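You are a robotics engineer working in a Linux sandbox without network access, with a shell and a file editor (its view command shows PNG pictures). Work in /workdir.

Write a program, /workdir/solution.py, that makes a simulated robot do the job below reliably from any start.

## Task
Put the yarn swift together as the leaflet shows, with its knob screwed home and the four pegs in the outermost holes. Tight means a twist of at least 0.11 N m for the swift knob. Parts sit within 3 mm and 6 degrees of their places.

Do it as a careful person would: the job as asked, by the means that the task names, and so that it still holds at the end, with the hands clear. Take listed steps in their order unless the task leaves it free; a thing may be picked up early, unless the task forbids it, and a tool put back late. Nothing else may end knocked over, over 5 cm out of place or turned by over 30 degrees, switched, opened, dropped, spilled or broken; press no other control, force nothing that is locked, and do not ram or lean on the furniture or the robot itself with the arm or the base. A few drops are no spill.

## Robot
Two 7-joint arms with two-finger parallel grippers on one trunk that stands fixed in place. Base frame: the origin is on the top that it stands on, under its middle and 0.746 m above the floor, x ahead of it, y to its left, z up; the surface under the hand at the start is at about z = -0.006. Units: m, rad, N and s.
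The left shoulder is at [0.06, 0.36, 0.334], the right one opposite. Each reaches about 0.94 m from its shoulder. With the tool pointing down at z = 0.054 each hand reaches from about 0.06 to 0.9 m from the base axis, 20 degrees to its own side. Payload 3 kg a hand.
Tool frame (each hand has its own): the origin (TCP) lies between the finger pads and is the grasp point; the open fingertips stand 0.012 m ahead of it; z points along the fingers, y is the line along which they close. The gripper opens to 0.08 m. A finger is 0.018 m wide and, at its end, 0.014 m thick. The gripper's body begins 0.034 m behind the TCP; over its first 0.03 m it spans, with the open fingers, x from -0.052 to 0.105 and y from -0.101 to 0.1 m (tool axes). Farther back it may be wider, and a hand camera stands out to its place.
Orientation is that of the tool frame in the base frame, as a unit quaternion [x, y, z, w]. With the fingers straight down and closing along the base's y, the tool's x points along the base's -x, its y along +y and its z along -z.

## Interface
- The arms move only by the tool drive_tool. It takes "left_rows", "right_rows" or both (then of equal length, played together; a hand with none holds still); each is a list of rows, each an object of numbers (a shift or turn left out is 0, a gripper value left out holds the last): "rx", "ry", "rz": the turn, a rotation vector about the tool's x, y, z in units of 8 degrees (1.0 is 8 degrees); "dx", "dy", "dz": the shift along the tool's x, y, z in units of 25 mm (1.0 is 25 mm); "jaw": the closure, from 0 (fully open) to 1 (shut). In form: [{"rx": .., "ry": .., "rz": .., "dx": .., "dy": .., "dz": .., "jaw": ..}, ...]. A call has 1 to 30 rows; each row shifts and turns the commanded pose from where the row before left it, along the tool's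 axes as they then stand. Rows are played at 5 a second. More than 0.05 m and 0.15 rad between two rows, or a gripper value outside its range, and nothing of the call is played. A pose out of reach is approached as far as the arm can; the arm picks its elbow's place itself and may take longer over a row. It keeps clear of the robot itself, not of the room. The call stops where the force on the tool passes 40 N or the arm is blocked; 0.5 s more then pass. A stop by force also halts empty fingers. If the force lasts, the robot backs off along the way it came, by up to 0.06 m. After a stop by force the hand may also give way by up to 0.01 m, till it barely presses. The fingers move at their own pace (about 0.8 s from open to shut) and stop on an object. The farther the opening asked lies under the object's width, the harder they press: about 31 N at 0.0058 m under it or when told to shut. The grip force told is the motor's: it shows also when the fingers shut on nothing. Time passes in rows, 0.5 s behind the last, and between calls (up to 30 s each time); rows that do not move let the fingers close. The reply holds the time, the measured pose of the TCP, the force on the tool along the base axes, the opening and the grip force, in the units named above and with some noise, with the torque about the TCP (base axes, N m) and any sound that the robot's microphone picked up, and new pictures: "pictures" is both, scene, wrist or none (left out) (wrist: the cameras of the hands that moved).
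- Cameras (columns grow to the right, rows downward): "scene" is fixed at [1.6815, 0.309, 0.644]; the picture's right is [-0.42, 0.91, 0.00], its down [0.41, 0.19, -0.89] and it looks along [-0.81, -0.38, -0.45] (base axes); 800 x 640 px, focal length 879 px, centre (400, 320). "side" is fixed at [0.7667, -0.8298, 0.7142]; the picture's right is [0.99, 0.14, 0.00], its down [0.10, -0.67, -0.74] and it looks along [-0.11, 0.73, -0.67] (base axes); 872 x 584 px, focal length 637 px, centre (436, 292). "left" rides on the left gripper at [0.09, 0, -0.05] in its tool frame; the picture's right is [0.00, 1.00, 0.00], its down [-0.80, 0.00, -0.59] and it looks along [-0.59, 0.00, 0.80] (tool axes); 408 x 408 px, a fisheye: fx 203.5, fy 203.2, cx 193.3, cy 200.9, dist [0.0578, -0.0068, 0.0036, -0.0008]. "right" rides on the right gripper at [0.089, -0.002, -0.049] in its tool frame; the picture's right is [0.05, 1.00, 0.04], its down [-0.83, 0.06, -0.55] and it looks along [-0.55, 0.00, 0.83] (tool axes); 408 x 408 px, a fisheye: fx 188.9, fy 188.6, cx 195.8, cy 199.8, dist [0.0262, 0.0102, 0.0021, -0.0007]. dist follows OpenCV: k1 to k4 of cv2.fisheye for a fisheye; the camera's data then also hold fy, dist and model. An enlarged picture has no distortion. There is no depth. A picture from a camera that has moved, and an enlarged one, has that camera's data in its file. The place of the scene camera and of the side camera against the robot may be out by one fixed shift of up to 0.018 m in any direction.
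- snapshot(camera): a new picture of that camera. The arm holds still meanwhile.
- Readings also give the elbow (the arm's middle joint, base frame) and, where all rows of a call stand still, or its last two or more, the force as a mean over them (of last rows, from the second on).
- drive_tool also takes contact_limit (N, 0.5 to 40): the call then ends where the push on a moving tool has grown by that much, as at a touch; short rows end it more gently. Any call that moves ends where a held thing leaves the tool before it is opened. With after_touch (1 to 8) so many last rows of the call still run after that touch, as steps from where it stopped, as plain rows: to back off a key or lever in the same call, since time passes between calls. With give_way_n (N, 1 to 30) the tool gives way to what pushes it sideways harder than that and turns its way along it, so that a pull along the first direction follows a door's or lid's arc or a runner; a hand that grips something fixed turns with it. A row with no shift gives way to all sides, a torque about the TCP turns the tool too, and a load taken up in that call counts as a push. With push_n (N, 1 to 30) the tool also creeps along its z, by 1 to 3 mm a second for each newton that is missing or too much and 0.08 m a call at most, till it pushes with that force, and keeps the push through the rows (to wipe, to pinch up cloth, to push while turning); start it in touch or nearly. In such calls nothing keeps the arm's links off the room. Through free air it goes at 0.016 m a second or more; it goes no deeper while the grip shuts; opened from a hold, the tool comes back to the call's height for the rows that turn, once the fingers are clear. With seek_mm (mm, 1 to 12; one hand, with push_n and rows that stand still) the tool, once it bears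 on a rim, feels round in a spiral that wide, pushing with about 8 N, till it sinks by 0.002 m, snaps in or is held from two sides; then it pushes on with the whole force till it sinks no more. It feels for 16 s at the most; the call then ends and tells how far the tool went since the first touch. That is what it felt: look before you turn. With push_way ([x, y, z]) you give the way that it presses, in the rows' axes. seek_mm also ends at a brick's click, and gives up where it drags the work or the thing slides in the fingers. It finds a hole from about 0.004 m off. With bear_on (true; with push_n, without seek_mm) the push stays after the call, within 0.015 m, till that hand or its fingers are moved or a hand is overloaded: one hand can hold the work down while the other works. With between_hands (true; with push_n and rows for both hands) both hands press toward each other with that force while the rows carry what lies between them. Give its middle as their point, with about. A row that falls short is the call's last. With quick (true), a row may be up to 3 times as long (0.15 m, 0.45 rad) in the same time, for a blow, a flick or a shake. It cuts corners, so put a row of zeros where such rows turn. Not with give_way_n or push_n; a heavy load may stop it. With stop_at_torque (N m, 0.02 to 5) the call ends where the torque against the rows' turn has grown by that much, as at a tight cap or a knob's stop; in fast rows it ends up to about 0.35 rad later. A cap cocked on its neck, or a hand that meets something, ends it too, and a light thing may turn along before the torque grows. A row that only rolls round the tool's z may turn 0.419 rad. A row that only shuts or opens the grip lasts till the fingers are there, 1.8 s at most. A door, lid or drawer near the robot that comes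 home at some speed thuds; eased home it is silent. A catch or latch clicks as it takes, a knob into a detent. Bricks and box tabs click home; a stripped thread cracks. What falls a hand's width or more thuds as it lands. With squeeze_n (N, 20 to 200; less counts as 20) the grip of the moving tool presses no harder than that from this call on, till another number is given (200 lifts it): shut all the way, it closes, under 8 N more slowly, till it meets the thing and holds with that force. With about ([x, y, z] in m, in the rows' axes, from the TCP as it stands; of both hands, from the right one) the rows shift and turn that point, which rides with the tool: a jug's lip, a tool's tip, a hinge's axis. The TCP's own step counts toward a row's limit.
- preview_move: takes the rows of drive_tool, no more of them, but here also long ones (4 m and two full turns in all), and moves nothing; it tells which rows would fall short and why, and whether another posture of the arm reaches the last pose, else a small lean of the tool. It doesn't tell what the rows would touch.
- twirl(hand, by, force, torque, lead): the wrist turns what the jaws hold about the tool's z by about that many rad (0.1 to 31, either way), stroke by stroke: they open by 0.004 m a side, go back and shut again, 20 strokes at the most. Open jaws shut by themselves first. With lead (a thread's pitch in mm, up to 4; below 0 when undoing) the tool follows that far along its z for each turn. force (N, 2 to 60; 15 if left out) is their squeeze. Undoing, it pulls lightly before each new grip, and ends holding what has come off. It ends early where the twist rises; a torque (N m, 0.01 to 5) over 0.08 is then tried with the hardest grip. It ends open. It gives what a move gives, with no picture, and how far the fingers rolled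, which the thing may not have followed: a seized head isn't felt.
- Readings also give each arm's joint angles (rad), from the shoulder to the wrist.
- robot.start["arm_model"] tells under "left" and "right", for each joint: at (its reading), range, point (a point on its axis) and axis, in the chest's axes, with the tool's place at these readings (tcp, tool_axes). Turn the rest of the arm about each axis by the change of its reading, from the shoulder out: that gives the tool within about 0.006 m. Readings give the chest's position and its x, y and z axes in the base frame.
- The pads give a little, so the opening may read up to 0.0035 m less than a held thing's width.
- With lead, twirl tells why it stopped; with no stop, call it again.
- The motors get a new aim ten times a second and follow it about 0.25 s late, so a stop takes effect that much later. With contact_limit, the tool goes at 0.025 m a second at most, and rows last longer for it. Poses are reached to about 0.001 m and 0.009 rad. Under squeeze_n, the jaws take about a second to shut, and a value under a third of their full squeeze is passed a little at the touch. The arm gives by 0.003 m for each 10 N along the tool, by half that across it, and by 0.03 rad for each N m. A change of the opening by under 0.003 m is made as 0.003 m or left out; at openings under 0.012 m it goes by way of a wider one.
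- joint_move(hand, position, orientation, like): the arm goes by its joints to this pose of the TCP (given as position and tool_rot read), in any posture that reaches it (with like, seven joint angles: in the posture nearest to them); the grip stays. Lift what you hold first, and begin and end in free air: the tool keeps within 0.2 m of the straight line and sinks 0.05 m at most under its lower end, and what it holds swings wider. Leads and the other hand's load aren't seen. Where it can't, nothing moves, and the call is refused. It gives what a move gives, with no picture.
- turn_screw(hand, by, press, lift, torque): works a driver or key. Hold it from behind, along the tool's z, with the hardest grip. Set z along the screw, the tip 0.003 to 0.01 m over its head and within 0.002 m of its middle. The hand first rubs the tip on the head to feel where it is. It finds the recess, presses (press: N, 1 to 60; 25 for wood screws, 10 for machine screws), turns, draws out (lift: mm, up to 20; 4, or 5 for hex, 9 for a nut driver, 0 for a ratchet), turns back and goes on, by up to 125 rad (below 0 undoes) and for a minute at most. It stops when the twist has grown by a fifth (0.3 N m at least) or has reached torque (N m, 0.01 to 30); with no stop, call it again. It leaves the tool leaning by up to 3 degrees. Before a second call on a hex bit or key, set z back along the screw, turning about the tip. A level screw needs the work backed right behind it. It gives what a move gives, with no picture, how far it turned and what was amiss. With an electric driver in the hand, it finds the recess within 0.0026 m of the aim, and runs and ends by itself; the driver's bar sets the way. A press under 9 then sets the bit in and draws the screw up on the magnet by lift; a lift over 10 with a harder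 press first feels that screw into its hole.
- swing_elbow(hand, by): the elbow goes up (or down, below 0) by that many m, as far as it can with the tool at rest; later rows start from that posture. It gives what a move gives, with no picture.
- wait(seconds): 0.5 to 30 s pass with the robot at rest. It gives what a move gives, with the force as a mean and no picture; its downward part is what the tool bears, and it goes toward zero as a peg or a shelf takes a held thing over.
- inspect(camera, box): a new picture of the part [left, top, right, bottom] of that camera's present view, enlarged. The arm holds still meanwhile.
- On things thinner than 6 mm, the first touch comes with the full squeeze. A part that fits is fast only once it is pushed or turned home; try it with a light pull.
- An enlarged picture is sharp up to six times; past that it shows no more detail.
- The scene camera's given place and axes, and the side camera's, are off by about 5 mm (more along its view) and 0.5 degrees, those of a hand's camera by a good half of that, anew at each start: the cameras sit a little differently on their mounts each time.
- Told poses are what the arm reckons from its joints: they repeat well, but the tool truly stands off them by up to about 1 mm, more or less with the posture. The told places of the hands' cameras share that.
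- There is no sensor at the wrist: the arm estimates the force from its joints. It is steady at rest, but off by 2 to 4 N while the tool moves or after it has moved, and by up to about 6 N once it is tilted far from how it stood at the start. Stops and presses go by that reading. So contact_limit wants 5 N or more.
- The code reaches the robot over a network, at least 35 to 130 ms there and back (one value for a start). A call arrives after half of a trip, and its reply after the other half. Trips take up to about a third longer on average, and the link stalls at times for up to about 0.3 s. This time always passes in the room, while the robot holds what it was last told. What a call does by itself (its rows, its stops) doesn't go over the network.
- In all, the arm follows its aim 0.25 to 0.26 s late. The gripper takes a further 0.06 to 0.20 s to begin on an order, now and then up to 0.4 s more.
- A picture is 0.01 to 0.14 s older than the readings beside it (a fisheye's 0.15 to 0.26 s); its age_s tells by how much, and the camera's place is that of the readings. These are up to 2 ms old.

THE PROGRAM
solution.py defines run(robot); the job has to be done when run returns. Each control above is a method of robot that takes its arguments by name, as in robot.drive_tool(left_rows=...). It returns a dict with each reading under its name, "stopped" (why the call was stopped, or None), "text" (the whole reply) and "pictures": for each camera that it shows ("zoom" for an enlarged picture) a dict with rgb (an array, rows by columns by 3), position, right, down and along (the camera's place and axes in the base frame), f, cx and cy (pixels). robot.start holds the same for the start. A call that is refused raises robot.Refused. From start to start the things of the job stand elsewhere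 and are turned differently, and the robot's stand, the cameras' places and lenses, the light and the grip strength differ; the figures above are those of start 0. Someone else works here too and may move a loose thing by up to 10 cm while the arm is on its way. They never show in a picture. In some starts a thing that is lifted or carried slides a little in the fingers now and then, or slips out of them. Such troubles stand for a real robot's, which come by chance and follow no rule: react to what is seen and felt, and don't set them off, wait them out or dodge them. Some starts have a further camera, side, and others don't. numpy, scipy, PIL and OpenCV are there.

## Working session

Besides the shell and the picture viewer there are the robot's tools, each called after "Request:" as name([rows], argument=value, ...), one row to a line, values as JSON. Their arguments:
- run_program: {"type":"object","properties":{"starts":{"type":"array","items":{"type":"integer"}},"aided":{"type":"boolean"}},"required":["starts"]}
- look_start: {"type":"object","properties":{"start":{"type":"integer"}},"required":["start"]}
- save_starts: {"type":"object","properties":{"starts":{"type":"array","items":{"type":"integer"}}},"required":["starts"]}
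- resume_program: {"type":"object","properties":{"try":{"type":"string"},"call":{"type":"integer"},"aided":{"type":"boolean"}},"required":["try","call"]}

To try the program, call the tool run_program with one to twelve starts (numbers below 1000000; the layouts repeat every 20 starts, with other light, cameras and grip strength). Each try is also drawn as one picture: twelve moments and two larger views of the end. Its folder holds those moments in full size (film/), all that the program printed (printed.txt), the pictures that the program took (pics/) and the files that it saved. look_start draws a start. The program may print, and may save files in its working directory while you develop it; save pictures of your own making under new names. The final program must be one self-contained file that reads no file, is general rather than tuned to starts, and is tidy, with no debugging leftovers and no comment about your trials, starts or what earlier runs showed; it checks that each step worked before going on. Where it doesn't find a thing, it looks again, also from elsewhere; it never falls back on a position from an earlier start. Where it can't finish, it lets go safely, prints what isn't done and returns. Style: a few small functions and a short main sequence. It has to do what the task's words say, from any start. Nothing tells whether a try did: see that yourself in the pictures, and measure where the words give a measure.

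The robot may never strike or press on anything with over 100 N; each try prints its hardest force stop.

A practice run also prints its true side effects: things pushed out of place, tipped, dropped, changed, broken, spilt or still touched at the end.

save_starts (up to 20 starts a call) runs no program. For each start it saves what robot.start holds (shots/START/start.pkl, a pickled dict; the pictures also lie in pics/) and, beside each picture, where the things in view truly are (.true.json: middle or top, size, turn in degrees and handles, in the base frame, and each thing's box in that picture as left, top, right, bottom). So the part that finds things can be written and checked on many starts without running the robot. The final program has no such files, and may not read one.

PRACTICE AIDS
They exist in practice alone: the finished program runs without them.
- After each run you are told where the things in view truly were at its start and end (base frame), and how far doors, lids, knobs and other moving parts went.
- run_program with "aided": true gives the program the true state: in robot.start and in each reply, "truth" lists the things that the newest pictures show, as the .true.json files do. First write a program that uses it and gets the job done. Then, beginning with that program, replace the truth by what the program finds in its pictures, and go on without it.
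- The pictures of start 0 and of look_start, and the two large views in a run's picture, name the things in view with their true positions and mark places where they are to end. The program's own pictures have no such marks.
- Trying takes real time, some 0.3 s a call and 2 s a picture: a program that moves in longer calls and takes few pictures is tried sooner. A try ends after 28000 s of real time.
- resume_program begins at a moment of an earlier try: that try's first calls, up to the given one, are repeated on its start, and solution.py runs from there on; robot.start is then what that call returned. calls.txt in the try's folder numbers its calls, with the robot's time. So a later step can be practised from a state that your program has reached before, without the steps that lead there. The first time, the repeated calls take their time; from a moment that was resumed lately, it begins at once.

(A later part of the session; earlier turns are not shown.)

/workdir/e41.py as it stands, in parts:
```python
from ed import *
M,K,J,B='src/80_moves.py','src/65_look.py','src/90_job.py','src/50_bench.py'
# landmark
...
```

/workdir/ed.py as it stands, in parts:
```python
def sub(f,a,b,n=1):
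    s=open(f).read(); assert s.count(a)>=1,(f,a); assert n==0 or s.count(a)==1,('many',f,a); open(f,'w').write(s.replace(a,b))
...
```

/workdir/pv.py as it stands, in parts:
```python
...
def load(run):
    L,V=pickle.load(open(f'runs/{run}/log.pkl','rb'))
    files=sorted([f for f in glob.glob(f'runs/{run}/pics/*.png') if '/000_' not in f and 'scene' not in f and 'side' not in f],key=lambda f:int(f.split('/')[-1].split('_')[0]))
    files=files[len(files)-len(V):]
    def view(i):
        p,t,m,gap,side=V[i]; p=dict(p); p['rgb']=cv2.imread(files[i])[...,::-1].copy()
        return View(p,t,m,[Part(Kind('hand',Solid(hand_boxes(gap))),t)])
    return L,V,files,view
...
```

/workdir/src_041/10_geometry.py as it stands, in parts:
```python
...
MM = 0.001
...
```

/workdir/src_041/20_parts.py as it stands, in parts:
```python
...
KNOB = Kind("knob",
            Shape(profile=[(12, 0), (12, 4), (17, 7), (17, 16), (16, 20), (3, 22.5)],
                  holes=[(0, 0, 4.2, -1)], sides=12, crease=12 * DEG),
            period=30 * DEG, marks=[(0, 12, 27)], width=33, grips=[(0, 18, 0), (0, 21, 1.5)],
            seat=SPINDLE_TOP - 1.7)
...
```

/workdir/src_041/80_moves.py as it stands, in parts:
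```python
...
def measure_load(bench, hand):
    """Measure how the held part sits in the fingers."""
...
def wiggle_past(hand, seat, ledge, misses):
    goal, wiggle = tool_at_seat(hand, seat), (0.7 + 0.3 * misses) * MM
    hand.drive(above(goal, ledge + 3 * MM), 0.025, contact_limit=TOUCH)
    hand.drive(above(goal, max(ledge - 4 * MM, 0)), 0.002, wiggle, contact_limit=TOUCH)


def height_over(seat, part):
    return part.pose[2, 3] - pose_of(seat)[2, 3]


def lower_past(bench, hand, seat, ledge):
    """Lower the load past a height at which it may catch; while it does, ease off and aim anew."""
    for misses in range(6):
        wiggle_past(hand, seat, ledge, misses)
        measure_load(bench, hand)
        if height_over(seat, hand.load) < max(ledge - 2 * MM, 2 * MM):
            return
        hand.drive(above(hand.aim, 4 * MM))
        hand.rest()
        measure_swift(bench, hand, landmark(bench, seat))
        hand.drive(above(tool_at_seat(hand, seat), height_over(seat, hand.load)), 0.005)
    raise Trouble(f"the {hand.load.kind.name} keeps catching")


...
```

View /workdir/runs/041_start319/film.png

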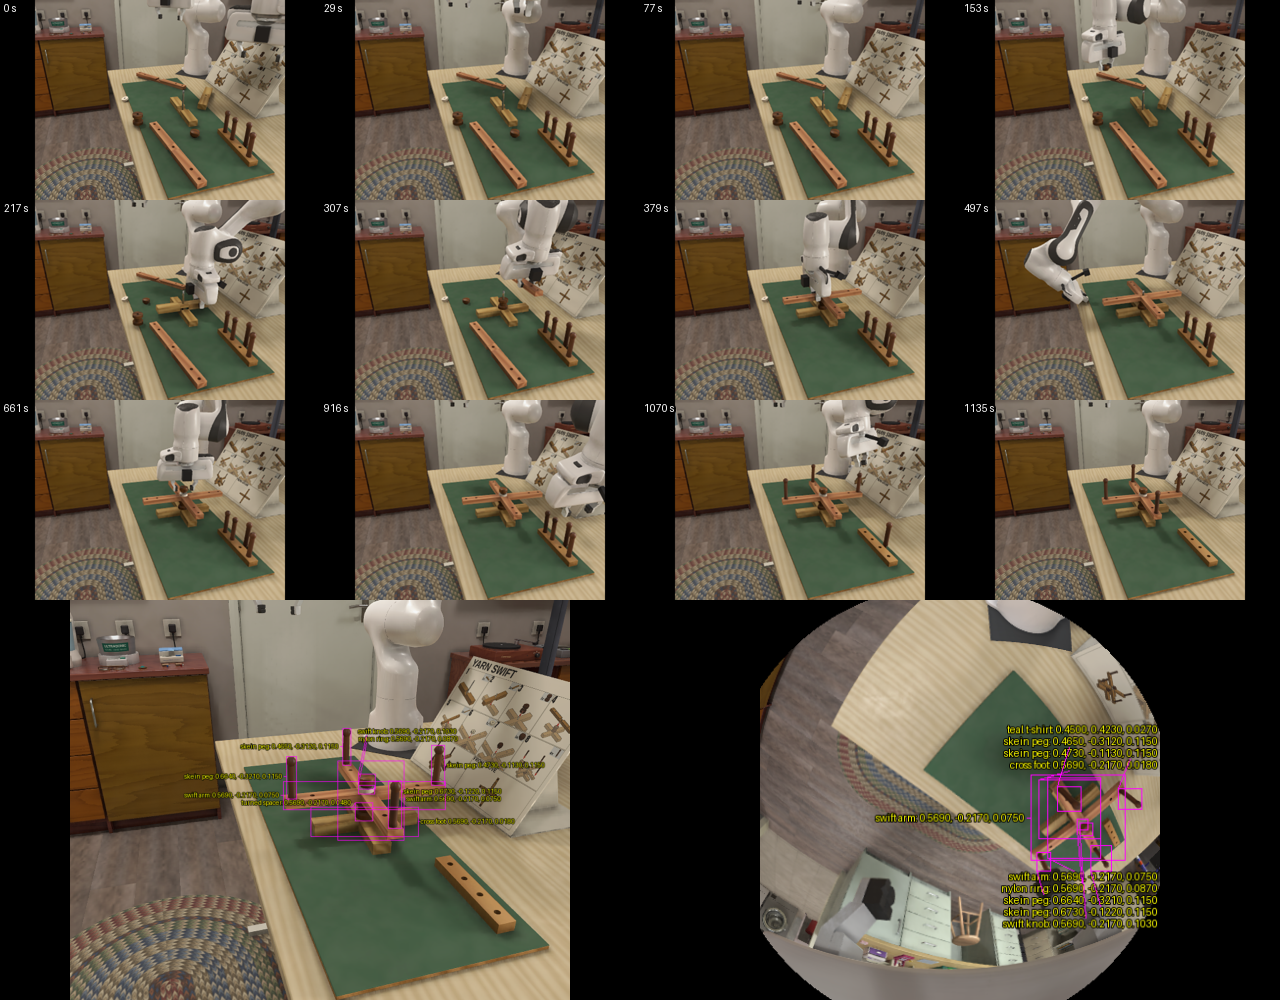

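```bash
cd /workdir && f=runs/041_start319/printed.txt; n=$(grep -n '>> transfer ring' $f | head -1 | cut -d: -f1); m=$(grep -n '<< transfer True ring' $f | tail -1 | cut -d: -f1); sed -n "$n,${m}p" $f | grep -v ' drive .* True\| jump ' | cut -c1-165 | head -70; echo; f=runs/041_start308/printed.txt; n=$(grep -n 'fingers met' $f | head -1 | cut -d: -f1); sed -n "$((n-7)),+8p" $f | cut -c1-200;  grep -A7 '>> approach upper arm' $f | tail -8 | cut -c1-170; echo; f=runs/041_start211/printed.txt; grep 'lower arm' $f | head -12 | cut -c1-170
```

```text
>> transfer ring
>> approach ring
  #43 measure True 0.95 ring [ 576.5 -488.2    2.5] tilt [ 11.7 -11.1] yaw 46.0 d [-0.71 -0.3  -0.24] r [ 0.15 -0.25 -0.08]
<< approach right 4.2 [ 0.  0. 14.] pitch 30 cpu 0.7
  t394.8 gap 43.1 -> 42.8 grip 0.0 F [0.3 0.2 0.6] 
  #44 measure True 0.94 ring [ 576.7 -487.9    2.6] tilt [ 11.6 -11.1] yaw 46.0 d [ 0.21  0.28 -0.11] r [-0.07 -0.1  -0.  ]
  t401.3 gap 0.0 -> 29.1 grip 33.6 F [ 0.6 -0.5  1.6] 
  #45 measure True 0.91 ring [ 567.1 -216.2  135.5] tilt [ 0.3 -0.3] yaw 135.8 d [-0.09 -0.09 -0.09] r [0.34 0.35 0.  ]
  #46 measure False 0.00 spindle foot [ 567.4 -216.4    5.2] tilt [-0. -0.] yaw -134.0 d [0. 0. 0.] r [-0.  0. -0.]
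  #47 measure True 0.89 ring [ 542.2 -191.7  135.6] tilt [ 0.4 -0.5] yaw 136.1 d [-0.11 -0.02  0.31] r [ 0.22  0.05 -0.  ]
  #48 measure True 0.87 spindle foot [ 567.7 -216.9    5.2] tilt [-0. -0.] yaw -134.2 d [ 0.26 -0.53  0.  ] r [ 0.   -0.   -0.18]
  ledge 18 miss 0
  #49 measure True 0.89 ring [ 567.6 -217.2   97.2] tilt [-0. -0.] yaw 136.3 d [0.06 0.18 0.25] r [ 0.07 -0.06 -0.  ]
  ledge 7 miss 0
  #50 measure True 0.92 ring [ 567.7 -216.6   86.5] tilt [-0. -0.] yaw 136.3 d [ 0.05 -0.06  0.53] r [ 0.07 -0.02  0.  ]
  ledge 0 miss 0
  #51 measure True 0.89 ring [ 567.9 -216.2   84.5] tilt [ 0.1 -0.2] yaw 136.4 d [0.24 0.27 0.24] r [ 0.18 -0.1  -0.  ]
  #52 measure True 0.93 upper arm [ 568.4 -216.7   65.9] tilt [-0.  -0.1] yaw -44.0 d [ 0.22  0.03 -0.21] r [-0.01 -0.02  0.04]
  ledge 0 miss 1
  t434.4 drive right False [ 568. -217.   96.] d [-0.01  0.32  2.02] r [ 0.05  0.07 -0.03] F [-0.7 -1.1  3.6] gap 29.1 stopped in row 8 (right hand): the force on th
  #53 measure True 0.88 ring [ 567.7 -216.5   84.7] tilt [-0.1 -0.2] yaw 136.3 d [-0.14  0.26  0.29] r [ 0.12 -0.14 -0.  ]
  #54 measure True 0.94 upper arm [ 568.1 -216.5   65.7] tilt [-0.1 -0.1] yaw -43.9 d [-0.33  0.24 -0.23] r [ 0.01 -0.02  0.03]
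  ledge 0 miss 2
  t441.8 drive right False [ 567. -217.   96.] d [-0.08 -0.12  2.2 ] r [0.01 0.01 0.15] F [-1.1 -1.1  0.1] gap 29.1 stopped in row 8 (right hand): the force on the t
  #55 measure True 0.86 ring [ 568.  -217.3   84.6] tilt [ 0.  -0.2] yaw 136.3 d [-0.07 -0.2   0.29] r [ 0.13 -0.08 -0.  ]
  #56 measure True 0.94 upper arm [ 568.3 -217.1   65.7] tilt [-0.1 -0.1] yaw -43.9 d [ 0.22 -0.6   0.03] r [-0.   -0.    0.04]
  ledge 0 miss 3
  #57 measure True 0.90 ring [ 568.3 -217.2   84.7] tilt [ 0.2 -0.2] yaw 136.4 d [0.08 0.19 0.45] r [ 0.05 -0.02 -0.  ]
  #58 measure True 0.94 upper arm [ 569.  -217.    65.7] tilt [-0.1 -0.1] yaw -44.0 d [0.63 0.07 0.  ] r [ 0.01 -0.04 -0.15]
  ledge 0 miss 4
  t455.8 drive right False [ 568. -217.   96.] d [ 0.37 -0.01  2.25] r [ 0.05  0.13 -0.03] F [-4.3 -1.2  3.6] gap 29.1 stopped in row 6 (right hand): the force on th
  #59 measure True 0.88 ring [ 568.9 -217.5   84.6] tilt [ 0.2 -0.3] yaw 136.4 d [ 0.13 -0.14  0.05] r [ 0.12 -0.14 -0.  ]
  #60 measure True 0.93 upper arm [ 569.2 -217.2   65.5] tilt [-0.1 -0.1] yaw -44.1 d [ 0.23 -0.17 -0.22] r [ 0.03 -0.01 -0.09]
  ledge 0 miss 5
  t462.9 drive right False [ 569. -217.   96.] d [0.25 0.16 2.03] r [-0.16  0.26  0.15] F [-4.3 -2.   6.1] gap 29.1 stopped in row 6 (right hand): the force on the t
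  #61 measure True 0.89 ring [ 569.  -217.3   84.8] tilt [-0.2 -0. ] yaw 136.5 d [ 0.17 -0.11  0.34] r [0.07 0.02 0.  ]
  #62 measure True 0.94 upper arm [ 569.2 -216.8   65.5] tilt [-0.1 -0.1] yaw -44.1 d [-0.    0.43  0.  ] r [0.   0.   0.02]
Looking again, as the ring keeps catching.
  t479.5 gap 80.0 -> 80.0 grip 0.0 F [-0.1 -0.1  0.1] 
  seen True upper arm 0.94
>> spot_aside ring
<< spot_aside None cpu 0.3
  t498.4 gap 41.1 -> 40.9 grip 0.0 F [ 0.1 -0.2  0.6] 
Looking again, as no hand can bring the ring to its place.
  t503.5 gap 52.9 -> 53.0 grip 0.0 F [-0.8  0.4 -0.1] 
>> take_stock
  t511.8 gap 80.0 -> 80.0 grip 0.0 F [ 1.7  0.8 -0.9] 
>> locate_board
<< locate_board 0.88 board [ 589.3 -240.8    5.7] tilt [0. 0.] yaw 46.0 cpu 0.5
  seen True upper arm 0.93
  seen True knob 0.75
  seen True peg 0.76
  seen True peg 0.7
  seen True peg 0.73
  seen True peg 0.69
>> search
<< search 0.92 ring [ 576.7 -487.8    2.4] tilt [ 12.2 -10.9] yaw 46.1 | 0.24 ring [741.9 112.7   2.1] tilt [ 2.6 -0.7] yaw 46.0 cpu 0.9
>> transfer ring
>> approach ring
  #63 measure True 0.95 ring [ 576.8 -488.2    2.6] tilt [ 11.7 -11.4] yaw 45.9 d [ 0.04 -0.39 -0.22] r [ 0.41 -0.47 -0.19]
<< approach right 3.2 [ 0.  0. 14.] pitch 0 cpu 0.6
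  t549.2 gap 43.1 -> 43.1 grip 0.0 F [ 0.2 -0.1  0.1] 
  #64 measure True 0.92 ring [ 576.5 -488.2    2.6] tilt [ 11.6 -11.3] yaw 45.9 d [-0.31  0.01 -0.05] r [-0.03 -0.1  -0.01]
  t554.8 gap 0.0 -> 28.8 grip 34.2 F [-0.6 -1.3  1.4] 
  #65 measure True 0.90 ring [ 567.9 -216.8  136. ] tilt [0.1 0. ] yaw 150.5 d [ 0.12 -0.17 -0.3 ] r [-0.05  0.1   0.  ]
  #66 measure True 0.76 spindle foot [ 568.8 -216.6    5.5] tilt [-0.1 -0. ] yaw -134.2 d [0.15 0.38 0.28] r [-0.03 -0.05  0.05]
  ledge 18 miss 0
  #67 measure True 0.94 ring [ 568.6 -216.6   96.9] tilt [0.1 0. ] yaw 150.5 d [-0.08 -0.18  0.28] r [ 0.09 -0.03 -0.  ]
  ledge 7 miss 0
  t575.0 drive right False [ 569. -217.  100.] d [ 0.26 -0.74  2.72] r [-0.08  0.14 -0.01] F [-1.7 -0.2 -0.2] gap 27.9 stopped in row 15 (right hand): the force on t

  t298.7 jump right [ 370. -540.  380.] yaw -0 lean 0 gap 41.3 dq 0.00
  t302.3 jump left [813.  77.  85.] yaw -136 lean 15 gap 47.4 dq 0.02
  #31 measure True 0.97 upper arm [776.2  42.6  -0.5] tilt [-0.3  0.2] yaw -135.9 d [-0.85 -0.2   0.21] r [-0.12 -0.29  0.1 ]
<< approach left 2.7 [-50.   0.  15.] pitch 15 cpu 0.6
  t304.6 gap 42.7 -> 42.6 grip 0.0 F [0.2 0.8 2. ] 
  t305.4 drive left True [812.  77.  65.] d [ 0.68 -0.1   0.72] r [ 0.01 -0.12  0.25] F [0.2 1.2 1. ] gap 42.6  
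  t307.8 drive left False [812.  77.  15.] d [ 0.87 -0.5  17.72] r [-0.09 -0.16  0.23] F [-1.  -1.2  0.8] gap 42.6 stopped in row 9 (left hand): the force on the tool changed by as much as was asked; 
Looking again, as the fingers met something beside the upper arm.
  t310.8 gap 54.6 -> 54.4 grip 0.0 F [-1.4 -2.3  1.5] 
>> approach upper arm
  t356.5 jump left [370. 540. 380.] yaw -0 lean 0 gap 79.4 dq 0.01
  t359.9 jump right [772.   0.  85.] yaw 45 lean 15 gap 80.0 dq 0.03
  #32 measure True 0.97 upper arm [805.6  35.8  -0.8] tilt [-0.  0.] yaw -135.1 d [-1.1   0.67 -0.09] r [ 0.   -0.05  0.17]
<< approach right 1.9 [50. -0. 15.] pitch 15 cpu 0.6
  t362.5 gap 42.7 -> 42.9 grip 0.0 F [-0.1 -0.6  0.1] 
  t363.2 drive right True [770.   1.  65.] d [ 0.8  -0.22 -0.24] r [0.09 0.11 0.04] F [ 1.7  0.1 -0.5] gap 42.9  
  t365.8 drive right True [770.   1.  15.] d [ 0.2  -0.32  0.26] r [0.09 0.11 0.04] F [0.9 0.4 0.1] gap 42.9  

<< search 0.90 lower arm [ 622.4 -335.6    3.3] tilt [ 0.3 -0.4] yaw 65.7 | 0.80 lower arm [852.8  24.4   3.7] tilt [-0.1  0.1] yaw -128.9 cpu 2.7
>> transfer lower arm
>> approach lower arm
  #28 measure False 0.49 lower arm [ 625.4 -340.8   11.7] tilt [0.7 4.5] yaw 65.9 d [ 3.08 -5.17  7.72] r [-4.48  0.74  0.37]
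Looking again, as the lower arm is not where it was.
<< search 0.90 lower arm [ 639.2 -310.2    3.4] tilt [ 0.3 -0.4] yaw 66.1 cpu 1.4
>> transfer lower arm
>> approach lower arm
  #29 measure True 0.97 lower arm [ 638.9 -310.2    4.2] tilt [ 0.1 -0.1] yaw 66.0 d [-0.22  0.02  0.2 ] r [0.05 0.1  0.02]
  #30 measure True 0.96 lower arm [ 639.4 -310.3    4.2] tilt [ 0.  -0.1] yaw 66.0 d [ 0.42 -0.1   0.07] r [0.06 0.04 0.01]
  #31 measure True 0.94 lower arm [584.4 -61.8 133.3] tilt [0. 0.] yaw 56.9 d [ 0.28  0.33 -0.1 ] r [ 0.08 -0.18  0.  ]
  #33 measure True 0.95 lower arm [629.9 -91.5  94.5] tilt [0. 0.] yaw 56.9 d [ 0.02  0.21 -0.13] r [ 0.07 -0.05  0.09]
```

```bash
cd /workdir && python - <<'E'
from ed import *
M='src/80_moves.py'
sub(M,'''    for misses in range(6):
        wiggle_past(hand, seat, ledge, misses)
        measure_load(bench, hand)
        if height_over(seat, hand.load) < max(ledge - 2 * MM, 2 * MM):
''','''    through = max(ledge - 2 * MM, (1.3 if hand.load.kind is KNOB else 4) * MM)
    for misses in range(6):
        wiggle_past(hand, seat, ledge, misses)
        measure_load(bench, hand)
        if height_over(seat, hand.load) < through:
''')
E
python build.py tail_log.py tail_dev.py; for d in runs/041_start*; do grep -A3 'ledge 0 miss 0' $d/printed.txt | grep 'measure.*knob' | head -1 | awk '{printf "%s ", $0}' | cut -c1-70; grep '<< transfer True knob' $d/printed.txt | tail -1 | sed 's/.*off/   off/'; done
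```

```text
2022 lines
  #58 measure True 0.81 knob [616.6 -82.2 102.1] tilt [ 0.1 -0.1] yaw 
   off [-0.1  0.3 -2.8] cpu 1.5
  #68 measure True 0.78 knob [613.2 -99.7  93.7] tilt [-0.  -0.1] yaw 
   off [ 0.2  0.1 -2.4] cpu 1.6
  #61 measure True 0.87 knob [630.5 -91.6  96.8] tilt [0. 0.] yaw -33.
   off [ 0.2 -0.6 -2.4] cpu 1.4
  #64 measure True 0.78 knob [ 627.2 -119.    98.5] tilt [-0.2 -0.1] y
   off [-0.7  1.4 -0.9] cpu 1.7
  #62 measure True 0.81 knob [ 623.7 -135.4  105.2] tilt [-0.1  0.5] y
   off [ 0.3  1.8 -2.2] cpu 1.4
  #63 measure True 0.81 knob [ 631.5 -164.3   96.4] tilt [-0.1  0.2] y
   off [-1.3  0.3 -2.1] cpu 1.4
  #55 measure True 0.85 knob [537.5 -47.   97. ] tilt [-0.2  0.3] yaw 
   off [-0.4 -1.  -2.5] cpu 1.7
  #61 measure True 0.81 knob [ 623.9 -141.5   95.4] tilt [0.2 0.1] yaw
   off [ 0.2  0.1 -1.1] cpu 1.4
  #56 measure True 0.77 knob [ 612.6 -120.4   99.9] tilt [-0.1 -0.1] y
   off [ 0.5  1.3 -1.6] cpu 1.5
  #62 measure True 0.82 knob [625.7 -64.1 102.7] tilt [-0.1  0.2] yaw 
   off [-0.2  0.4 -0.8] cpu 1.5
  #56 measure True 0.83 knob [ 630.7 -137.5   97.8] tilt [-0.4 -0. ] y
   off [ 0.6 -0.6 -0.6] cpu 1.6
  #80 measure True 0.82 knob [ 568.6 -217.1   99.9] tilt [0.5 1.5] yaw
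   off [ 0.5  0.7 -2.1] cpu 1.7
```

Request:
run_program(starts=[401,403,404,405,407,409,411,413,414,417,418,419])

```text
start 401: the program ran to its end; ended at 1097 s after 692 calls; force stops 0; side effects: none; picture: runs/042_start401/film.png
truly, at the start (base frame, m): cross foot middle [0.527, -0.37, 0.004], turned 77.0 degrees; turned spacer middle [0.754, -0.308, 0.02], turned -99.0 degrees; swift arm middle [0.824, -0.385, 0.009], turned -103.0 degrees; swift arm middle [0.907, 0.101, 0.009], turned -91.0 degrees; nylon ring middle [0.706, -0.355, 0.004], turned 56.0 degrees; skein peg middle [0.671, 0.112, 0.049], turned 88.0 degrees; skein peg middle [0.705, 0.156, 0.051], turned -54.0 degrees; skein peg middle [0.714, 0.199, 0.051], turned 78.0 degrees; skein peg middle [0.7, 0.248, 0.049], turned -28.0 degrees; swift knob middle [0.808, -0.023, 0.012], turned 155.0 degrees; yarn swift leaflet middle [0.392, -0.115, 0.125], turned 88.0 degrees; teal t-shirt middle [0.297, 0.384, 0.02], its own corners (two of the hem, then the upper outer ends) [[0.355, 0.353, -0.006], [0.344, 0.445, -0.006], [0.32, 0.477, -0.006], [0.323, 0.295, -0.006]], the middle of its top edge [0.203, 0.425, -0.006], 20% lying open
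truly, at the end (base frame, m): cross foot middle [0.735, -0.097, 0.012], turned -12.0 degrees; turned spacer middle [0.736, -0.098, 0.044], turned -129.0 degrees; swift arm middle [0.736, -0.098, 0.072], turned -103.0 degrees; swift arm middle [0.735, -0.098, 0.072], turned -13.0 degrees; nylon ring middle [0.735, -0.098, 0.085], turned 61.0 degrees; skein peg middle [0.702, -0.242, 0.114], turned 130.0 degrees; skein peg middle [0.879, -0.131, 0.114], turned -100.0 degrees; skein peg middle [0.591, -0.065, 0.114], turned 49.0 degrees; skein peg middle [0.769, 0.046, 0.114], turned -45.0 degrees; swift knob middle [0.736, -0.097, 0.102], turned 50.0 degrees; teal t-shirt middle [0.297, 0.384, 0.02], its own corners (two of the hem, then the upper outer ends) [[0.355, 0.353, -0.006], [0.344, 0.445, -0.006], [0.32, 0.477, -0.006], [0.323, 0.295, -0.006]], the middle of its top edge [0.203, 0.425, -0.006], 20% lying open
truly, parts that move: pink mailer right front ear turns from 90 (shut) to 0 (open) degrees: -0 at the start, -0 to -0 on the way, -0 at the end; pink mailer front wall turns from 90 (shut) to 0 (open) degrees: -0 at the start, -0 to -0 on the way, -0 at the end

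start 403: the program ran to its end; ended at 1151 s after 729 calls; force stops 0; side effects: none; picture: runs/042_start403/film.png
truly, at the start (base frame, m): cross foot middle [0.356, -0.204, 0.011], turned 45.0 degrees; turned spacer middle [0.584, -0.348, 0.019], turned 52.0 degrees; swift arm middle [0.505, -0.389, 0.008], turned -112.0 degrees; swift arm middle [0.726, -0.023, 0.008], turned -115.0 degrees; nylon ring middle [0.384, -0.461, 0.003], turned 42.0 degrees; skein peg middle [0.548, 0.078, 0.049], turned 59.0 degrees; skein peg middle [0.57, 0.116, 0.049], turned 7.0 degrees; skein peg middle [0.593, 0.154, 0.049], turned 177.0 degrees; skein peg middle [0.615, 0.192, 0.049], turned -70.0 degrees; swift knob middle [0.61, -0.076, 0.01], turned 109.0 degrees; spindle foot middle [0.515, -0.131, 0.049], turned 59.0 degrees; green project board middle [0.545, -0.149, 0.004], turned 59.0 degrees
truly, at the end (base frame, m): cross foot middle [0.512, -0.134, 0.011], turned 149.0 degrees; turned spacer middle [0.512, -0.134, 0.042], turned -142.0 degrees; swift arm middle [0.512, -0.135, 0.071], turned -124.0 degrees; swift arm middle [0.512, -0.134, 0.071], turned 146.0 degrees; nylon ring middle [0.512, -0.135, 0.083], turned 176.0 degrees; skein peg middle [0.635, -0.216, 0.112], turned 43.0 degrees; skein peg middle [0.389, -0.053, 0.112], turned 23.0 degrees; skein peg middle [0.593, -0.012, 0.112], turned -171.0 degrees; skein peg middle [0.43, -0.257, 0.112], turned -73.0 degrees; swift knob middle [0.512, -0.134, 0.1], turned 122.0 degrees; teal t-shirt middle [0.257, 0.464, 0.019], its own corners (two of the hem, then the upper outer ends) [[0.302, 0.417, -0.007], [0.322, 0.506, -0.007], [0.31, 0.545, -0.008], [0.253, 0.371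, -0.008]], the middle of its top edge [0.182, 0.533, -0.007], 20% lying open

start 404: the program ran to its end; ended at 1125 s after 666 calls; force stops 0; side effects: none; picture: runs/042_start404/film.png
truly, at the start (base frame, m): cross foot middle [0.489, -0.16, 0.011], turned -105.0 degrees; turned spacer middle [0.737, -0.284, 0.015], turned -97.0 degrees; swift arm middle [0.479, -0.361, 0.008], turned -164.0 degrees; swift arm middle [0.843, 0.042, 0.008], turned -109.0 degrees; nylon ring middle [0.704, -0.35, -0.004], turned 124.0 degrees; skein peg middle [0.661, 0.14, 0.049], turned 146.0 degrees; skein peg middle [0.662, 0.188, 0.047], turned -46.0 degrees; skein peg middle [0.705, 0.214, 0.049], turned -74.0 degrees; skein peg middle [0.727, 0.251, 0.049], turned 60.0 degrees; swift knob middle [0.699, 0.104, 0.011], turned 173.0 degrees; spindle foot middle [0.63, -0.064, 0.048], turned 60.0 degrees; green project board middle [0.659, -0.081, 0.004], turned 60.0 degrees; yarn swift leaflet middle [0.311, 0.077, 0.125], turned 76.0 degrees
truly, at the end (base frame, m): cross foot middle [0.63, -0.066, 0.011], turned 148.0 degrees; turned spacer middle [0.631, -0.066, 0.042], turned 157.0 degrees; swift arm middle [0.631, -0.067, 0.07], turned -124.0 degrees; swift arm middle [0.63, -0.067, 0.07], turned -34.0 degrees; nylon ring middle [0.63, -0.067, 0.082], turned -90.0 degrees; skein peg middle [0.75, -0.147, 0.11], turned 115.0 degrees; skein peg middle [0.711, 0.053, 0.11], turned -50.0 degrees; skein peg middle [0.511, 0.013, 0.11], turned -105.0 degrees; skein peg middle [0.551, -0.186, 0.111], turned 87.0 degrees; swift knob middle [0.63, -0.066, 0.098], turned 126.0 degrees; teal t-shirt middle [0.37, 0.531, 0.02], its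 own corners (two of the hem, then the upper outer ends) [[0.415, 0.483, -0.006], [0.434, 0.573, -0.006], [0.422, 0.612, -0.007], [0.366, 0.438, -0.007]], the middle of its top edge [0.294, 0.6, -0.006], 20% lying open

start 405: the program ran to its end; ended at 1081 s after 660 calls; force stops 0; side effects: none; picture: runs/042_start405/film.png
truly, at the start (base frame, m): cross foot middle [0.508, -0.013, 0.01], turned -171.0 degrees; turned spacer middle [0.584, -0.399, 0.019], turned -175.0 degrees; swift arm middle [0.572, -0.318, 0.008], turned -129.0 degrees; swift arm middle [0.838, 0.015, 0.008], turned -129.0 degrees; nylon ring middle [0.431, -0.362, 0.003], turned 114.0 degrees; skein peg middle [0.689, 0.128, 0.05], turned 7.0 degrees; skein peg middle [0.699, 0.182, 0.048], turned 3.0 degrees; skein peg middle [0.744, 0.198, 0.05], turned -152.0 degrees; skein peg middle [0.75, 0.244, 0.048], turned 26.0 degrees; swift knob middle [0.812, 0.067, 0.01], turned 118.0 degrees; spindle foot middle [0.628, -0.078, 0.049], turned 52.0 degrees; green project board middle [0.656, -0.1, 0.004], turned 52.0 degrees; yarn swift leaflet middle [0.3, 0.061, 0.124], turned 52.0 degrees
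truly, at the end (base frame, m): cross foot middle [0.629, -0.077, 0.011], turned -39.0 degrees; turned spacer middle [0.629, -0.077, 0.043], turned 3.0 degrees; swift arm middle [0.63, -0.076, 0.072], turned -130.0 degrees; swift arm middle [0.629, -0.077, 0.071], turned 140.0 degrees; nylon ring middle [0.629, -0.077, 0.084], turned -157.0 degrees; skein peg middle [0.743, -0.174, 0.114], turned -39.0 degrees; skein peg middle [0.726, 0.037, 0.114], turned -12.0 degrees; skein peg middle [0.516, 0.02, 0.114], turned -170.0 degrees; skein peg middle [0.533, -0.19, 0.113], turned 9.0 degrees; swift knob middle [0.63, -0.077, 0.101], turned 36.0 degrees; teal t-shirt middle [0.451, 0.546, 0.019], its own corners (two of the hem, then the upper outer ends) [[0.489, 0.493, -0.007], [0.521, 0.579, -0.007], [0.514, 0.619, -0.008], [0.435, 0.454, -0.008]], the middle of its top edge [0.386, 0.624, -0.007], 20% lying open
truly, parts that move: pink mailer left inner wall turns from 90 (shut) to 0 (open) degrees: 0 at the start, 0 to 0 on the way, 0 at the end

start 407: the program ran to its end; ended at 1101 s after 708 calls; force stops 0; side effects: none; picture: runs/042_start407/film.png
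truly, at the start (base frame, m): cross foot middle [0.395, -0.12, 0.012], turned 63.0 degrees; turned spacer middle [0.719, -0.246, 0.023], turned 123.0 degrees; swift arm middle [0.578, -0.323, 0.012], turned -129.0 degrees; swift arm middle [0.835, 0.004, 0.012], turned -127.0 degrees; nylon ring middle [0.479, -0.355, 0.007], turned -153.0 degrees; skein peg middle [0.67, 0.125, 0.054], turned 53.0 degrees; skein peg middle [0.697, 0.161, 0.054], turned 53.0 degrees; skein peg middle [0.724, 0.197, 0.054], turned -157.0 degrees; skein peg middle [0.736, 0.255, 0.052], turned 103.0 degrees; swift knob middle [0.696, 0.036, 0.015], turned 138.0 degrees; yarn swift leaflet middle [0.301, 0.062, 0.128], turned 56.0 degrees; spindle foot middle [0.615, -0.084, 0.054], turned 53.0 degrees; green project board middle [0.643, -0.105, 0.008], turned 53.0 degrees; teal t-shirt middle [0.422, 0.535, 0.023], its own corners (two of the hem, then the upper outer ends) [[0.461, 0.483, -0.003], [0.49, 0.57, -0.003], [0.482, 0.61, -0.004], [0.408, 0.443, -0.004]], the middle of its top edge [0.354, 0.612, -0.003], 20% lying open
truly, at the end (base frame, m): cross foot middle [0.617, -0.085, 0.015], turned -44.0 degrees; turned spacer middle [0.617, -0.085, 0.047], turned -54.0 degrees; swift arm middle [0.617, -0.086, 0.076], turned -134.0 degrees; swift arm middle [0.617, -0.086, 0.076], turned -44.0 degrees; nylon ring middle [0.616, -0.086, 0.089], turned -100.0 degrees; skein peg middle [0.724, -0.191, 0.119], turned 106.0 degrees; skein peg middle [0.721, 0.022, 0.119], turned 44.0 degrees; skein peg middle [0.51, 0.018, 0.119], turned 169.0 degrees; skein peg middle [0.512, -0.193, 0.119], turned 82.0 degrees; swift knob middle [0.617, -0.085, 0.106], turned -135.0 degrees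; teal t-shirt middle [0.422, 0.535, 0.023], its own corners (two of the hem, then the upper outer ends) [[0.461, 0.483, -0.003], [0.49, 0.57, -0.003], [0.482, 0.61, -0.004], [0.408, 0.443, -0.004]], the middle of its top edge [0.354, 0.612, -0.003], 20% lying open

start 409: the program ran to its end; ended at 995 s after 615 calls; force stops 0; side effects: none; picture: runs/042_start409/film.png
truly, at the start (base frame, m): cross foot middle [0.329, -0.194, 0.008], turned -152.0 degrees; turned spacer middle [0.42, -0.341, 0.019], turned -160.0 degrees; swift arm middle [0.639, -0.323, 0.008], turned -125.0 degrees; swift arm middle [0.841, -0.007, 0.008], turned -135.0 degrees; nylon ring middle [0.447, -0.38, 0.004], turned 4.0 degrees; skein peg middle [0.68, 0.091, 0.048], turned -137.0 degrees; skein peg middle [0.708, 0.122, 0.048], turned -107.0 degrees; skein peg middle [0.736, 0.154, 0.048], turned -26.0 degrees; skein peg middle [0.746, 0.204, 0.046], turned -84.0 degrees; swift knob middle [0.731, -0.044, 0.011], turned -12.0 degrees; teal t-shirt middle [0.468, 0.533, 0.02], its own corners (two of the hem, then the upper outer ends) [[0.503, 0.478, -0.006], [0.539, 0.563, -0.006], [0.535, 0.603, -0.007], [0.447, 0.443, -0.007]], the middle of its top edge [0.407, 0.615, -0.006], 20% lying open; spindle foot middle [0.612, -0.101, 0.047], turned 49.0 degrees; green project board middle [0.637, -0.122, 0.004], turned 49.0 degrees
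truly, at the end (base frame, m): cross foot middle [0.613, -0.102, 0.011], turned -44.0 degrees; turned spacer middle [0.613, -0.102, 0.041], turned 10.0 degrees; swift arm middle [0.613, -0.103, 0.069], turned -135.0 degrees; swift arm middle [0.613, -0.103, 0.069], turned -45.0 degrees; nylon ring middle [0.612, -0.102, 0.081], turned 74.0 degrees; skein peg middle [0.713, -0.202, 0.108], turned -127.0 degrees; skein peg middle [0.713, -0.003, 0.108], turned -111.0 degrees; skein peg middle [0.513, -0.003, 0.108], turned 14.0 degrees; skein peg middle [0.513, -0.202, 0.108], turned -100.0 degrees; swift knob middle [0.613, -0.102, 0.097], turned -162.0 degrees; teal t-shirt middle [0.468, 0.533, 0.02], its own corners (two of the hem, then the upper outer ends) [[0.503, 0.478, -0.006], [0.539, 0.563, -0.006], [0.535, 0.603, -0.007], [0.447, 0.443, -0.007]], the middle of its top edge [0.407, 0.615, -0.006], 20% lying open
truly, parts that move: pink mailer left inner wall turns from 90 (shut) to 0 (open) degrees: 0 at the start, 0 to 0 on the way, 0 at the end

start 411: the program ran to its end; ended at 1153 s after 706 calls; force stops 0; side effects: none; picture: runs/042_start411/film.png
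truly, at the start (base frame, m): cross foot middle [0.449, -0.107, 0.014], turned 5.0 degrees; turned spacer middle [0.77, -0.263, 0.016], turned -143.0 degrees; swift arm middle [0.622, -0.336, 0.013], turned -114.0 degrees; swift arm middle [0.852, 0.024, 0.013], turned -129.0 degrees; nylon ring middle [0.524, -0.266, 0.009], turned -44.0 degrees; skein peg middle [0.669, 0.104, 0.052], turned 57.0 degrees; skein peg middle [0.676, 0.159, 0.05], turned 130.0 degrees; skein peg middle [0.715, 0.174, 0.052], turned 71.0 degrees; skein peg middle [0.722, 0.226, 0.05], turned -139.0 degrees; swift knob middle [0.758, -0.171, 0.016], turned -133.0 degrees; yarn swift leaflet middle [0.285, 0.013, 0.13], turned 57.0 degrees; spindle foot middle [0.63, -0.092, 0.052], turned 57.0 degrees; green project board middle [0.658, -0.11, 0.01], turned 57.0 degrees
truly, at the end (base frame, m): cross foot middle [0.629, -0.094, 0.016], turned -36.0 degrees; turned spacer middle [0.628, -0.094, 0.046], turned -138.0 degrees; swift arm middle [0.629, -0.094, 0.073], turned -126.0 degrees; swift arm middle [0.629, -0.094, 0.073], turned -37.0 degrees; nylon ring middle [0.628, -0.094, 0.085], turned -168.0 degrees; skein peg middle [0.739, -0.179, 0.112], turned 42.0 degrees; skein peg middle [0.711, 0.018, 0.112], turned 126.0 degrees; skein peg middle [0.518, -0.009, 0.112], turned -38.0 degrees; skein peg middle [0.546, -0.206, 0.112], turned -160.0 degrees; swift knob middle [0.629, -0.094, 0.1], turned -55.0 degrees; teal t-shirt middle [0.395, 0.514, 0.025], its own corners (two of the hem, then the upper outer ends) [[0.438, 0.465, -0.001], [0.462, 0.553, -0.001], [0.451, 0.593, -0.001], [0.387, 0.421, -0.001]], the middle of its top edge [0.323, 0.586, -0.001], 20% lying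 open

start 413: the program ran to its end; ended at 1136 s after 654 calls; force stops 0; side effects: none; picture: runs/042_start413/film.png
truly, at the start (base frame, m): cross foot middle [0.468, -0.009, 0.01], turned 59.0 degrees; turned spacer middle [0.527, -0.214, 0.021], turned -128.0 degrees; swift arm middle [0.612, -0.271, 0.01], turned -134.0 degrees; swift arm middle [0.831, 0.084, 0.01], turned -124.0 degrees; nylon ring middle [0.637, -0.296, 0.006], turned 32.0 degrees; skein peg middle [0.636, 0.182, 0.048], turned -121.0 degrees; skein peg middle [0.678, 0.2, 0.05], turned 30.0 degrees; skein peg middle [0.701, 0.235, 0.05], turned 56.0 degrees; skein peg middle [0.725, 0.271, 0.05], turned -117.0 degrees; swift knob middle [0.751, -0.129, 0.013], turned -110.0 degrees; spindle foot middle [0.612, -0.037, 0.05], turned 56.0 degrees; yarn swift leaflet middle [0.345, 0.144, 0.127], turned 70.0 degrees; green project board middle [0.64, -0.055, 0.007], turned 56.0 degrees
truly, at the end (base frame, m): cross foot middle [0.612, -0.037, 0.013], turned -34.0 degrees; turned spacer middle [0.612, -0.038, 0.044], turned -99.0 degrees; swift arm middle [0.612, -0.038, 0.071], turned -126.0 degrees; swift arm middle [0.612, -0.038, 0.071], turned -36.0 degrees; nylon ring middle [0.612, -0.038, 0.084], turned 91.0 degrees; skein peg middle [0.728, -0.121, 0.112], turned -34.0 degrees; skein peg middle [0.696, 0.078, 0.111], turned 30.0 degrees; skein peg middle [0.496, 0.046, 0.112], turned 9.0 degrees; skein peg middle [0.529, -0.153, 0.112], turned -87.0 degrees; swift knob middle [0.612, -0.037, 0.1], turned -7.0 degrees; teal t-shirt middle [0.384, 0.572, 0.022], its own corners (two of the hem, then the upper outer ends) [[0.426, 0.522, -0.004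], [0.451, 0.611, -0.004], [0.44, 0.65, -0.005], [0.375, 0.479, -0.005]], the middle of its top edge [0.313, 0.645, -0.004], 20% lying open

start 414: the program ran to its end; ended at 1162 s after 728 calls; force stops 0; side effects: none; picture: runs/042_start414/film.png
truly, at the start (base frame, m): cross foot middle [0.394, -0.165, 0.008], turned 75.0 degrees; turned spacer middle [0.448, -0.296, 0.017], turned -131.0 degrees; swift arm middle [0.58, -0.269, 0.007], turned -119.0 degrees; swift arm middle [0.814, -0.008, 0.007], turned -128.0 degrees; nylon ring middle [0.441, -0.404, 0.003], turned -165.0 degrees; skein peg middle [0.675, 0.098, 0.046], turned 53.0 degrees; skein peg middle [0.7, 0.132, 0.046], turned 53.0 degrees; skein peg middle [0.724, 0.165, 0.046], turned 53.0 degrees; skein peg middle [0.749, 0.198, 0.046], turned 47.0 degrees; swift knob middle [0.716, 0.04, 0.01], turned 131.0 degrees; yarn swift leaflet middle [0.325, 0.053, 0.124], turned 51.0 degrees; spindle foot middle [0.623, -0.095, 0.046], turned 53.0 degrees; green project board middle [0.649, -0.114, 0.004], turned 53.0 degrees
truly, at the end (base frame, m): cross foot middle [0.624, -0.096, 0.01], turned 139.0 degrees; turned spacer middle [0.623, -0.096, 0.04], turned -94.0 degrees; swift arm middle [0.624, -0.096, 0.067], turned -133.0 degrees; swift arm middle [0.623, -0.096, 0.067], turned -43.0 degrees; nylon ring middle [0.623, -0.097, 0.079], turned 83.0 degrees; skein peg middle [0.725, -0.19, 0.107], turned 62.0 degrees; skein peg middle [0.521, -0.001, 0.106], turned 78.0 degrees; skein peg middle [0.718, 0.006, 0.106], turned 45.0 degrees; skein peg middle [0.529, -0.198, 0.106], turned 83.0 degrees; swift knob middle [0.624, -0.096, 0.094], turned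 -22.0 degrees; teal t-shirt middle [0.428, 0.526, 0.019], its own corners (two of the hem, then the upper outer ends) [[0.467, 0.473, -0.007], [0.497, 0.561, -0.007], [0.488, 0.6, -0.007], [0.414, 0.433, -0.007]], the middle of its top edge [0.361, 0.602, -0.007], 20% lying open

start 417: the program ran to its end; ended at 1242 s after 789 calls; force stops 0; side effects: none; picture: runs/042_start417/film.png
truly, at the start (base frame, m): cross foot middle [0.306, -0.243, 0.015], turned -130.0 degrees; turned spacer middle [0.726, -0.306, 0.018], turned 16.0 degrees; swift arm middle [0.495, -0.368, 0.016], turned 91.0 degrees; swift arm middle [0.839, -0.042, 0.016], turned -137.0 degrees; nylon ring middle [0.405, -0.296, 0.011], turned -124.0 degrees; skein peg middle [0.689, 0.067, 0.055], turned 7.0 degrees; skein peg middle [0.718, 0.097, 0.055], turned 133.0 degrees; skein peg middle [0.747, 0.127, 0.055], turned -132.0 degrees; skein peg middle [0.776, 0.157, 0.055], turned -125.0 degrees; swift knob middle [0.778, -0.233, 0.015], turned 0.0 degrees; yarn swift leaflet middle [0.341, 0.089, 0.132], turned 40.0 degrees; spindle foot middle [0.613, -0.119, 0.054], turned 46.0 degrees; green project board middle [0.637, -0.142, 0.012], turned 46.0 degrees
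truly, at the end (base frame, m): cross foot middle [0.614, -0.12, 0.018], turned 134.0 degrees; turned spacer middle [0.614, -0.12, 0.048], turned -47.0 degrees; swift arm middle [0.614, -0.12, 0.075], turned -138.0 degrees; swift arm middle [0.614, -0.12, 0.075], turned -48.0 degrees; nylon ring middle [0.614, -0.121, 0.087], turned 122.0 degrees; skein peg middle [0.707, -0.224, 0.115], turned 18.0 degrees; skein peg middle [0.718, -0.026, 0.115], turned -172.0 degrees; skein peg middle [0.52, -0.016, 0.115], turned -75.0 degrees; skein peg middle [0.511, -0.214, 0.115], turned -84.0 degrees; swift knob middle [0.614, -0.12, 0.103], turned -161.0 degrees; teal t-shirt middle [0.497, 0.521, 0.028], its own corners (two of the hem, then the upper outer ends) [[0.53, 0.464, 0.001], [0.57, 0.547, 0.001], [0.567, 0.587, 0.001], [0.472, 0.431, 0.001]], the middle of its top edge [0.44, 0.605, 0.002], 20% lying open

start 418: the program ran to its end; ended at 1116 s after 748 calls; force stops 0; side effects: none; picture: runs/042_start418/film.png
truly, at the start (base frame, m): cross foot middle [0.439, -0.126, 0.014], turned 7.0 degrees; turned spacer middle [0.668, -0.276, 0.024], turned -145.0 degrees; swift arm middle [0.727, -0.359, 0.005], turned 40.0 degrees; swift arm middle [0.85, -0.097, 0.013], turned -124.0 degrees; nylon ring middle [0.439, -0.477, 0.008], turned 168.0 degrees; skein peg middle [0.693, 0.025, 0.053], turned 57.0 degrees; skein peg middle [0.723, 0.055, 0.053], turned 29.0 degrees; skein peg middle [0.753, 0.086, 0.053], turned -72.0 degrees; skein peg middle [0.783, 0.116, 0.053], turned 93.0 degrees; swift knob middle [0.74, -0.105, 0.015], turned -1.0 degrees; spindle foot middle [0.614, -0.164, 0.053], turned 45.0 degrees; yarn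 swift leaflet middle [0.297, 0.009, 0.13], turned 45.0 degrees; green project board middle [0.637, -0.187, 0.009], turned 45.0 degrees
truly, at the end (base frame, m): cross foot middle [0.618, -0.159, 0.016], turned 117.0 degrees; turned spacer middle [0.618, -0.159, 0.046], turned -103.0 degrees; swift arm middle [0.618, -0.159, 0.074], turned 26.0 degrees; swift arm middle [0.617, -0.159, 0.074], turned -64.0 degrees; nylon ring middle [0.618, -0.159, 0.086], turned -123.0 degrees; skein peg middle [0.49, -0.22, 0.114], turned -84.0 degrees; skein peg middle [0.679, -0.288, 0.114], turned 116.0 degrees; skein peg middle [0.556, -0.03, 0.114], turned 164.0 degrees; skein peg middle [0.746, -0.097, 0.114], turned 120.0 degrees; swift knob middle [0.618, -0.159, 0.102], turned 57.0 degrees; teal t-shirt middle [0.507, 0.478, 0.025], its own corners (two of the hem, then the upper outer ends) [[0.539, 0.42, -0.001], [0.58, 0.503, -0.001], [0.577, 0.543, -0.002], [0.48, 0.388, -0.002]], the middle of its top edge [0.451, 0.563, -0.001], 20% lying open

start 419: the program ran to its end; ended at 1066 s after 589 calls; force stops 0; side effects: none; picture: runs/042_start419/film.png
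truly, at the start (base frame, m): cross foot middle [0.406, -0.18, 0.016], turned 11.0 degrees; turned spacer middle [0.716, -0.324, 0.025], turned -13.0 degrees; swift arm middle [0.323, -0.458, 0.015], turned -100.0 degrees; swift arm middle [0.798, -0.141, 0.015], turned -126.0 degrees; nylon ring middle [0.577, -0.488, 0.007], turned -58.0 degrees; skein peg middle [0.642, -0.029, 0.054], turned -43.0 degrees; skein peg middle [0.672, 0.001, 0.054], turned 155.0 degrees; skein peg middle [0.677, 0.043, 0.052], turned -33.0 degrees; skein peg middle [0.73, 0.062, 0.054], turned -38.0 degrees; swift knob middle [0.69, -0.116, 0.017], turned -30.0 degrees; spindle foot middle [0.566, -0.217, 0.054], turned 46.0 degrees; yarn swift leaflet middle [0.247, -0.048, 0.132], turned 46.0 degrees; green project board middle [0.59, -0.239, 0.011], turned 46.0 degrees
truly, at the end (base frame, m): cross foot middle [0.566, -0.215, 0.018], turned 134.0 degrees; turned spacer middle [0.566, -0.216, 0.048], turned -52.0 degrees; swift arm middle [0.566, -0.215, 0.075], turned 41.0 degrees; swift arm middle [0.565, -0.215, 0.075], turned 131.0 degrees; nylon ring middle [0.565, -0.216, 0.087], turned -61.0 degrees; skein peg middle [0.657, -0.322, 0.115], turned -34.0 degrees; skein peg middle [0.474, -0.108, 0.115], turned 166.0 degrees; skein peg middle [0.673, -0.124, 0.115], turned -53.0 degrees; skein peg middle [0.459, -0.306, 0.115], turned 5.0 degrees; swift knob middle [0.566, -0.215, 0.103], turned 1.0 degrees; teal t-shirt middle [0.45, 0.423, 0.027], its own corners (two of the hem, then the upper outer ends) [[0.483, 0.366, 0.001], [0.523, 0.449, 0.001], [0.52, 0.49, 0.0], [0.425, 0.333, 0.0]], the middle of its top edge [0.393, 0.507, 0.001], 20% lying open
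truly, parts that move: pink mailer front wall turns from 90 (shut) to 0 (open) degrees: -0 at the start, -0 to -0 on the way, -0 at the end; pink mailer left front ear turns from 90 (shut) to 0 (open) degrees: -0 at the start, -0 to -0 on the way, -0 at the end; pink mailer left inner wall turns from 90 (shut) to 0 (open) degrees: 0 at the start, 0 to 0 on the way, 0 at the end; pink mailer left wall top turns from 90 (shut) to 0 (open) degrees: 0 at the start, 0 to 0 on the way, 0 at the end; pink mailer left outer wall turns from 90 (shut) to 0 (open) degrees: -0 at the start, -0 to -0 on the way, -0 at the end
```

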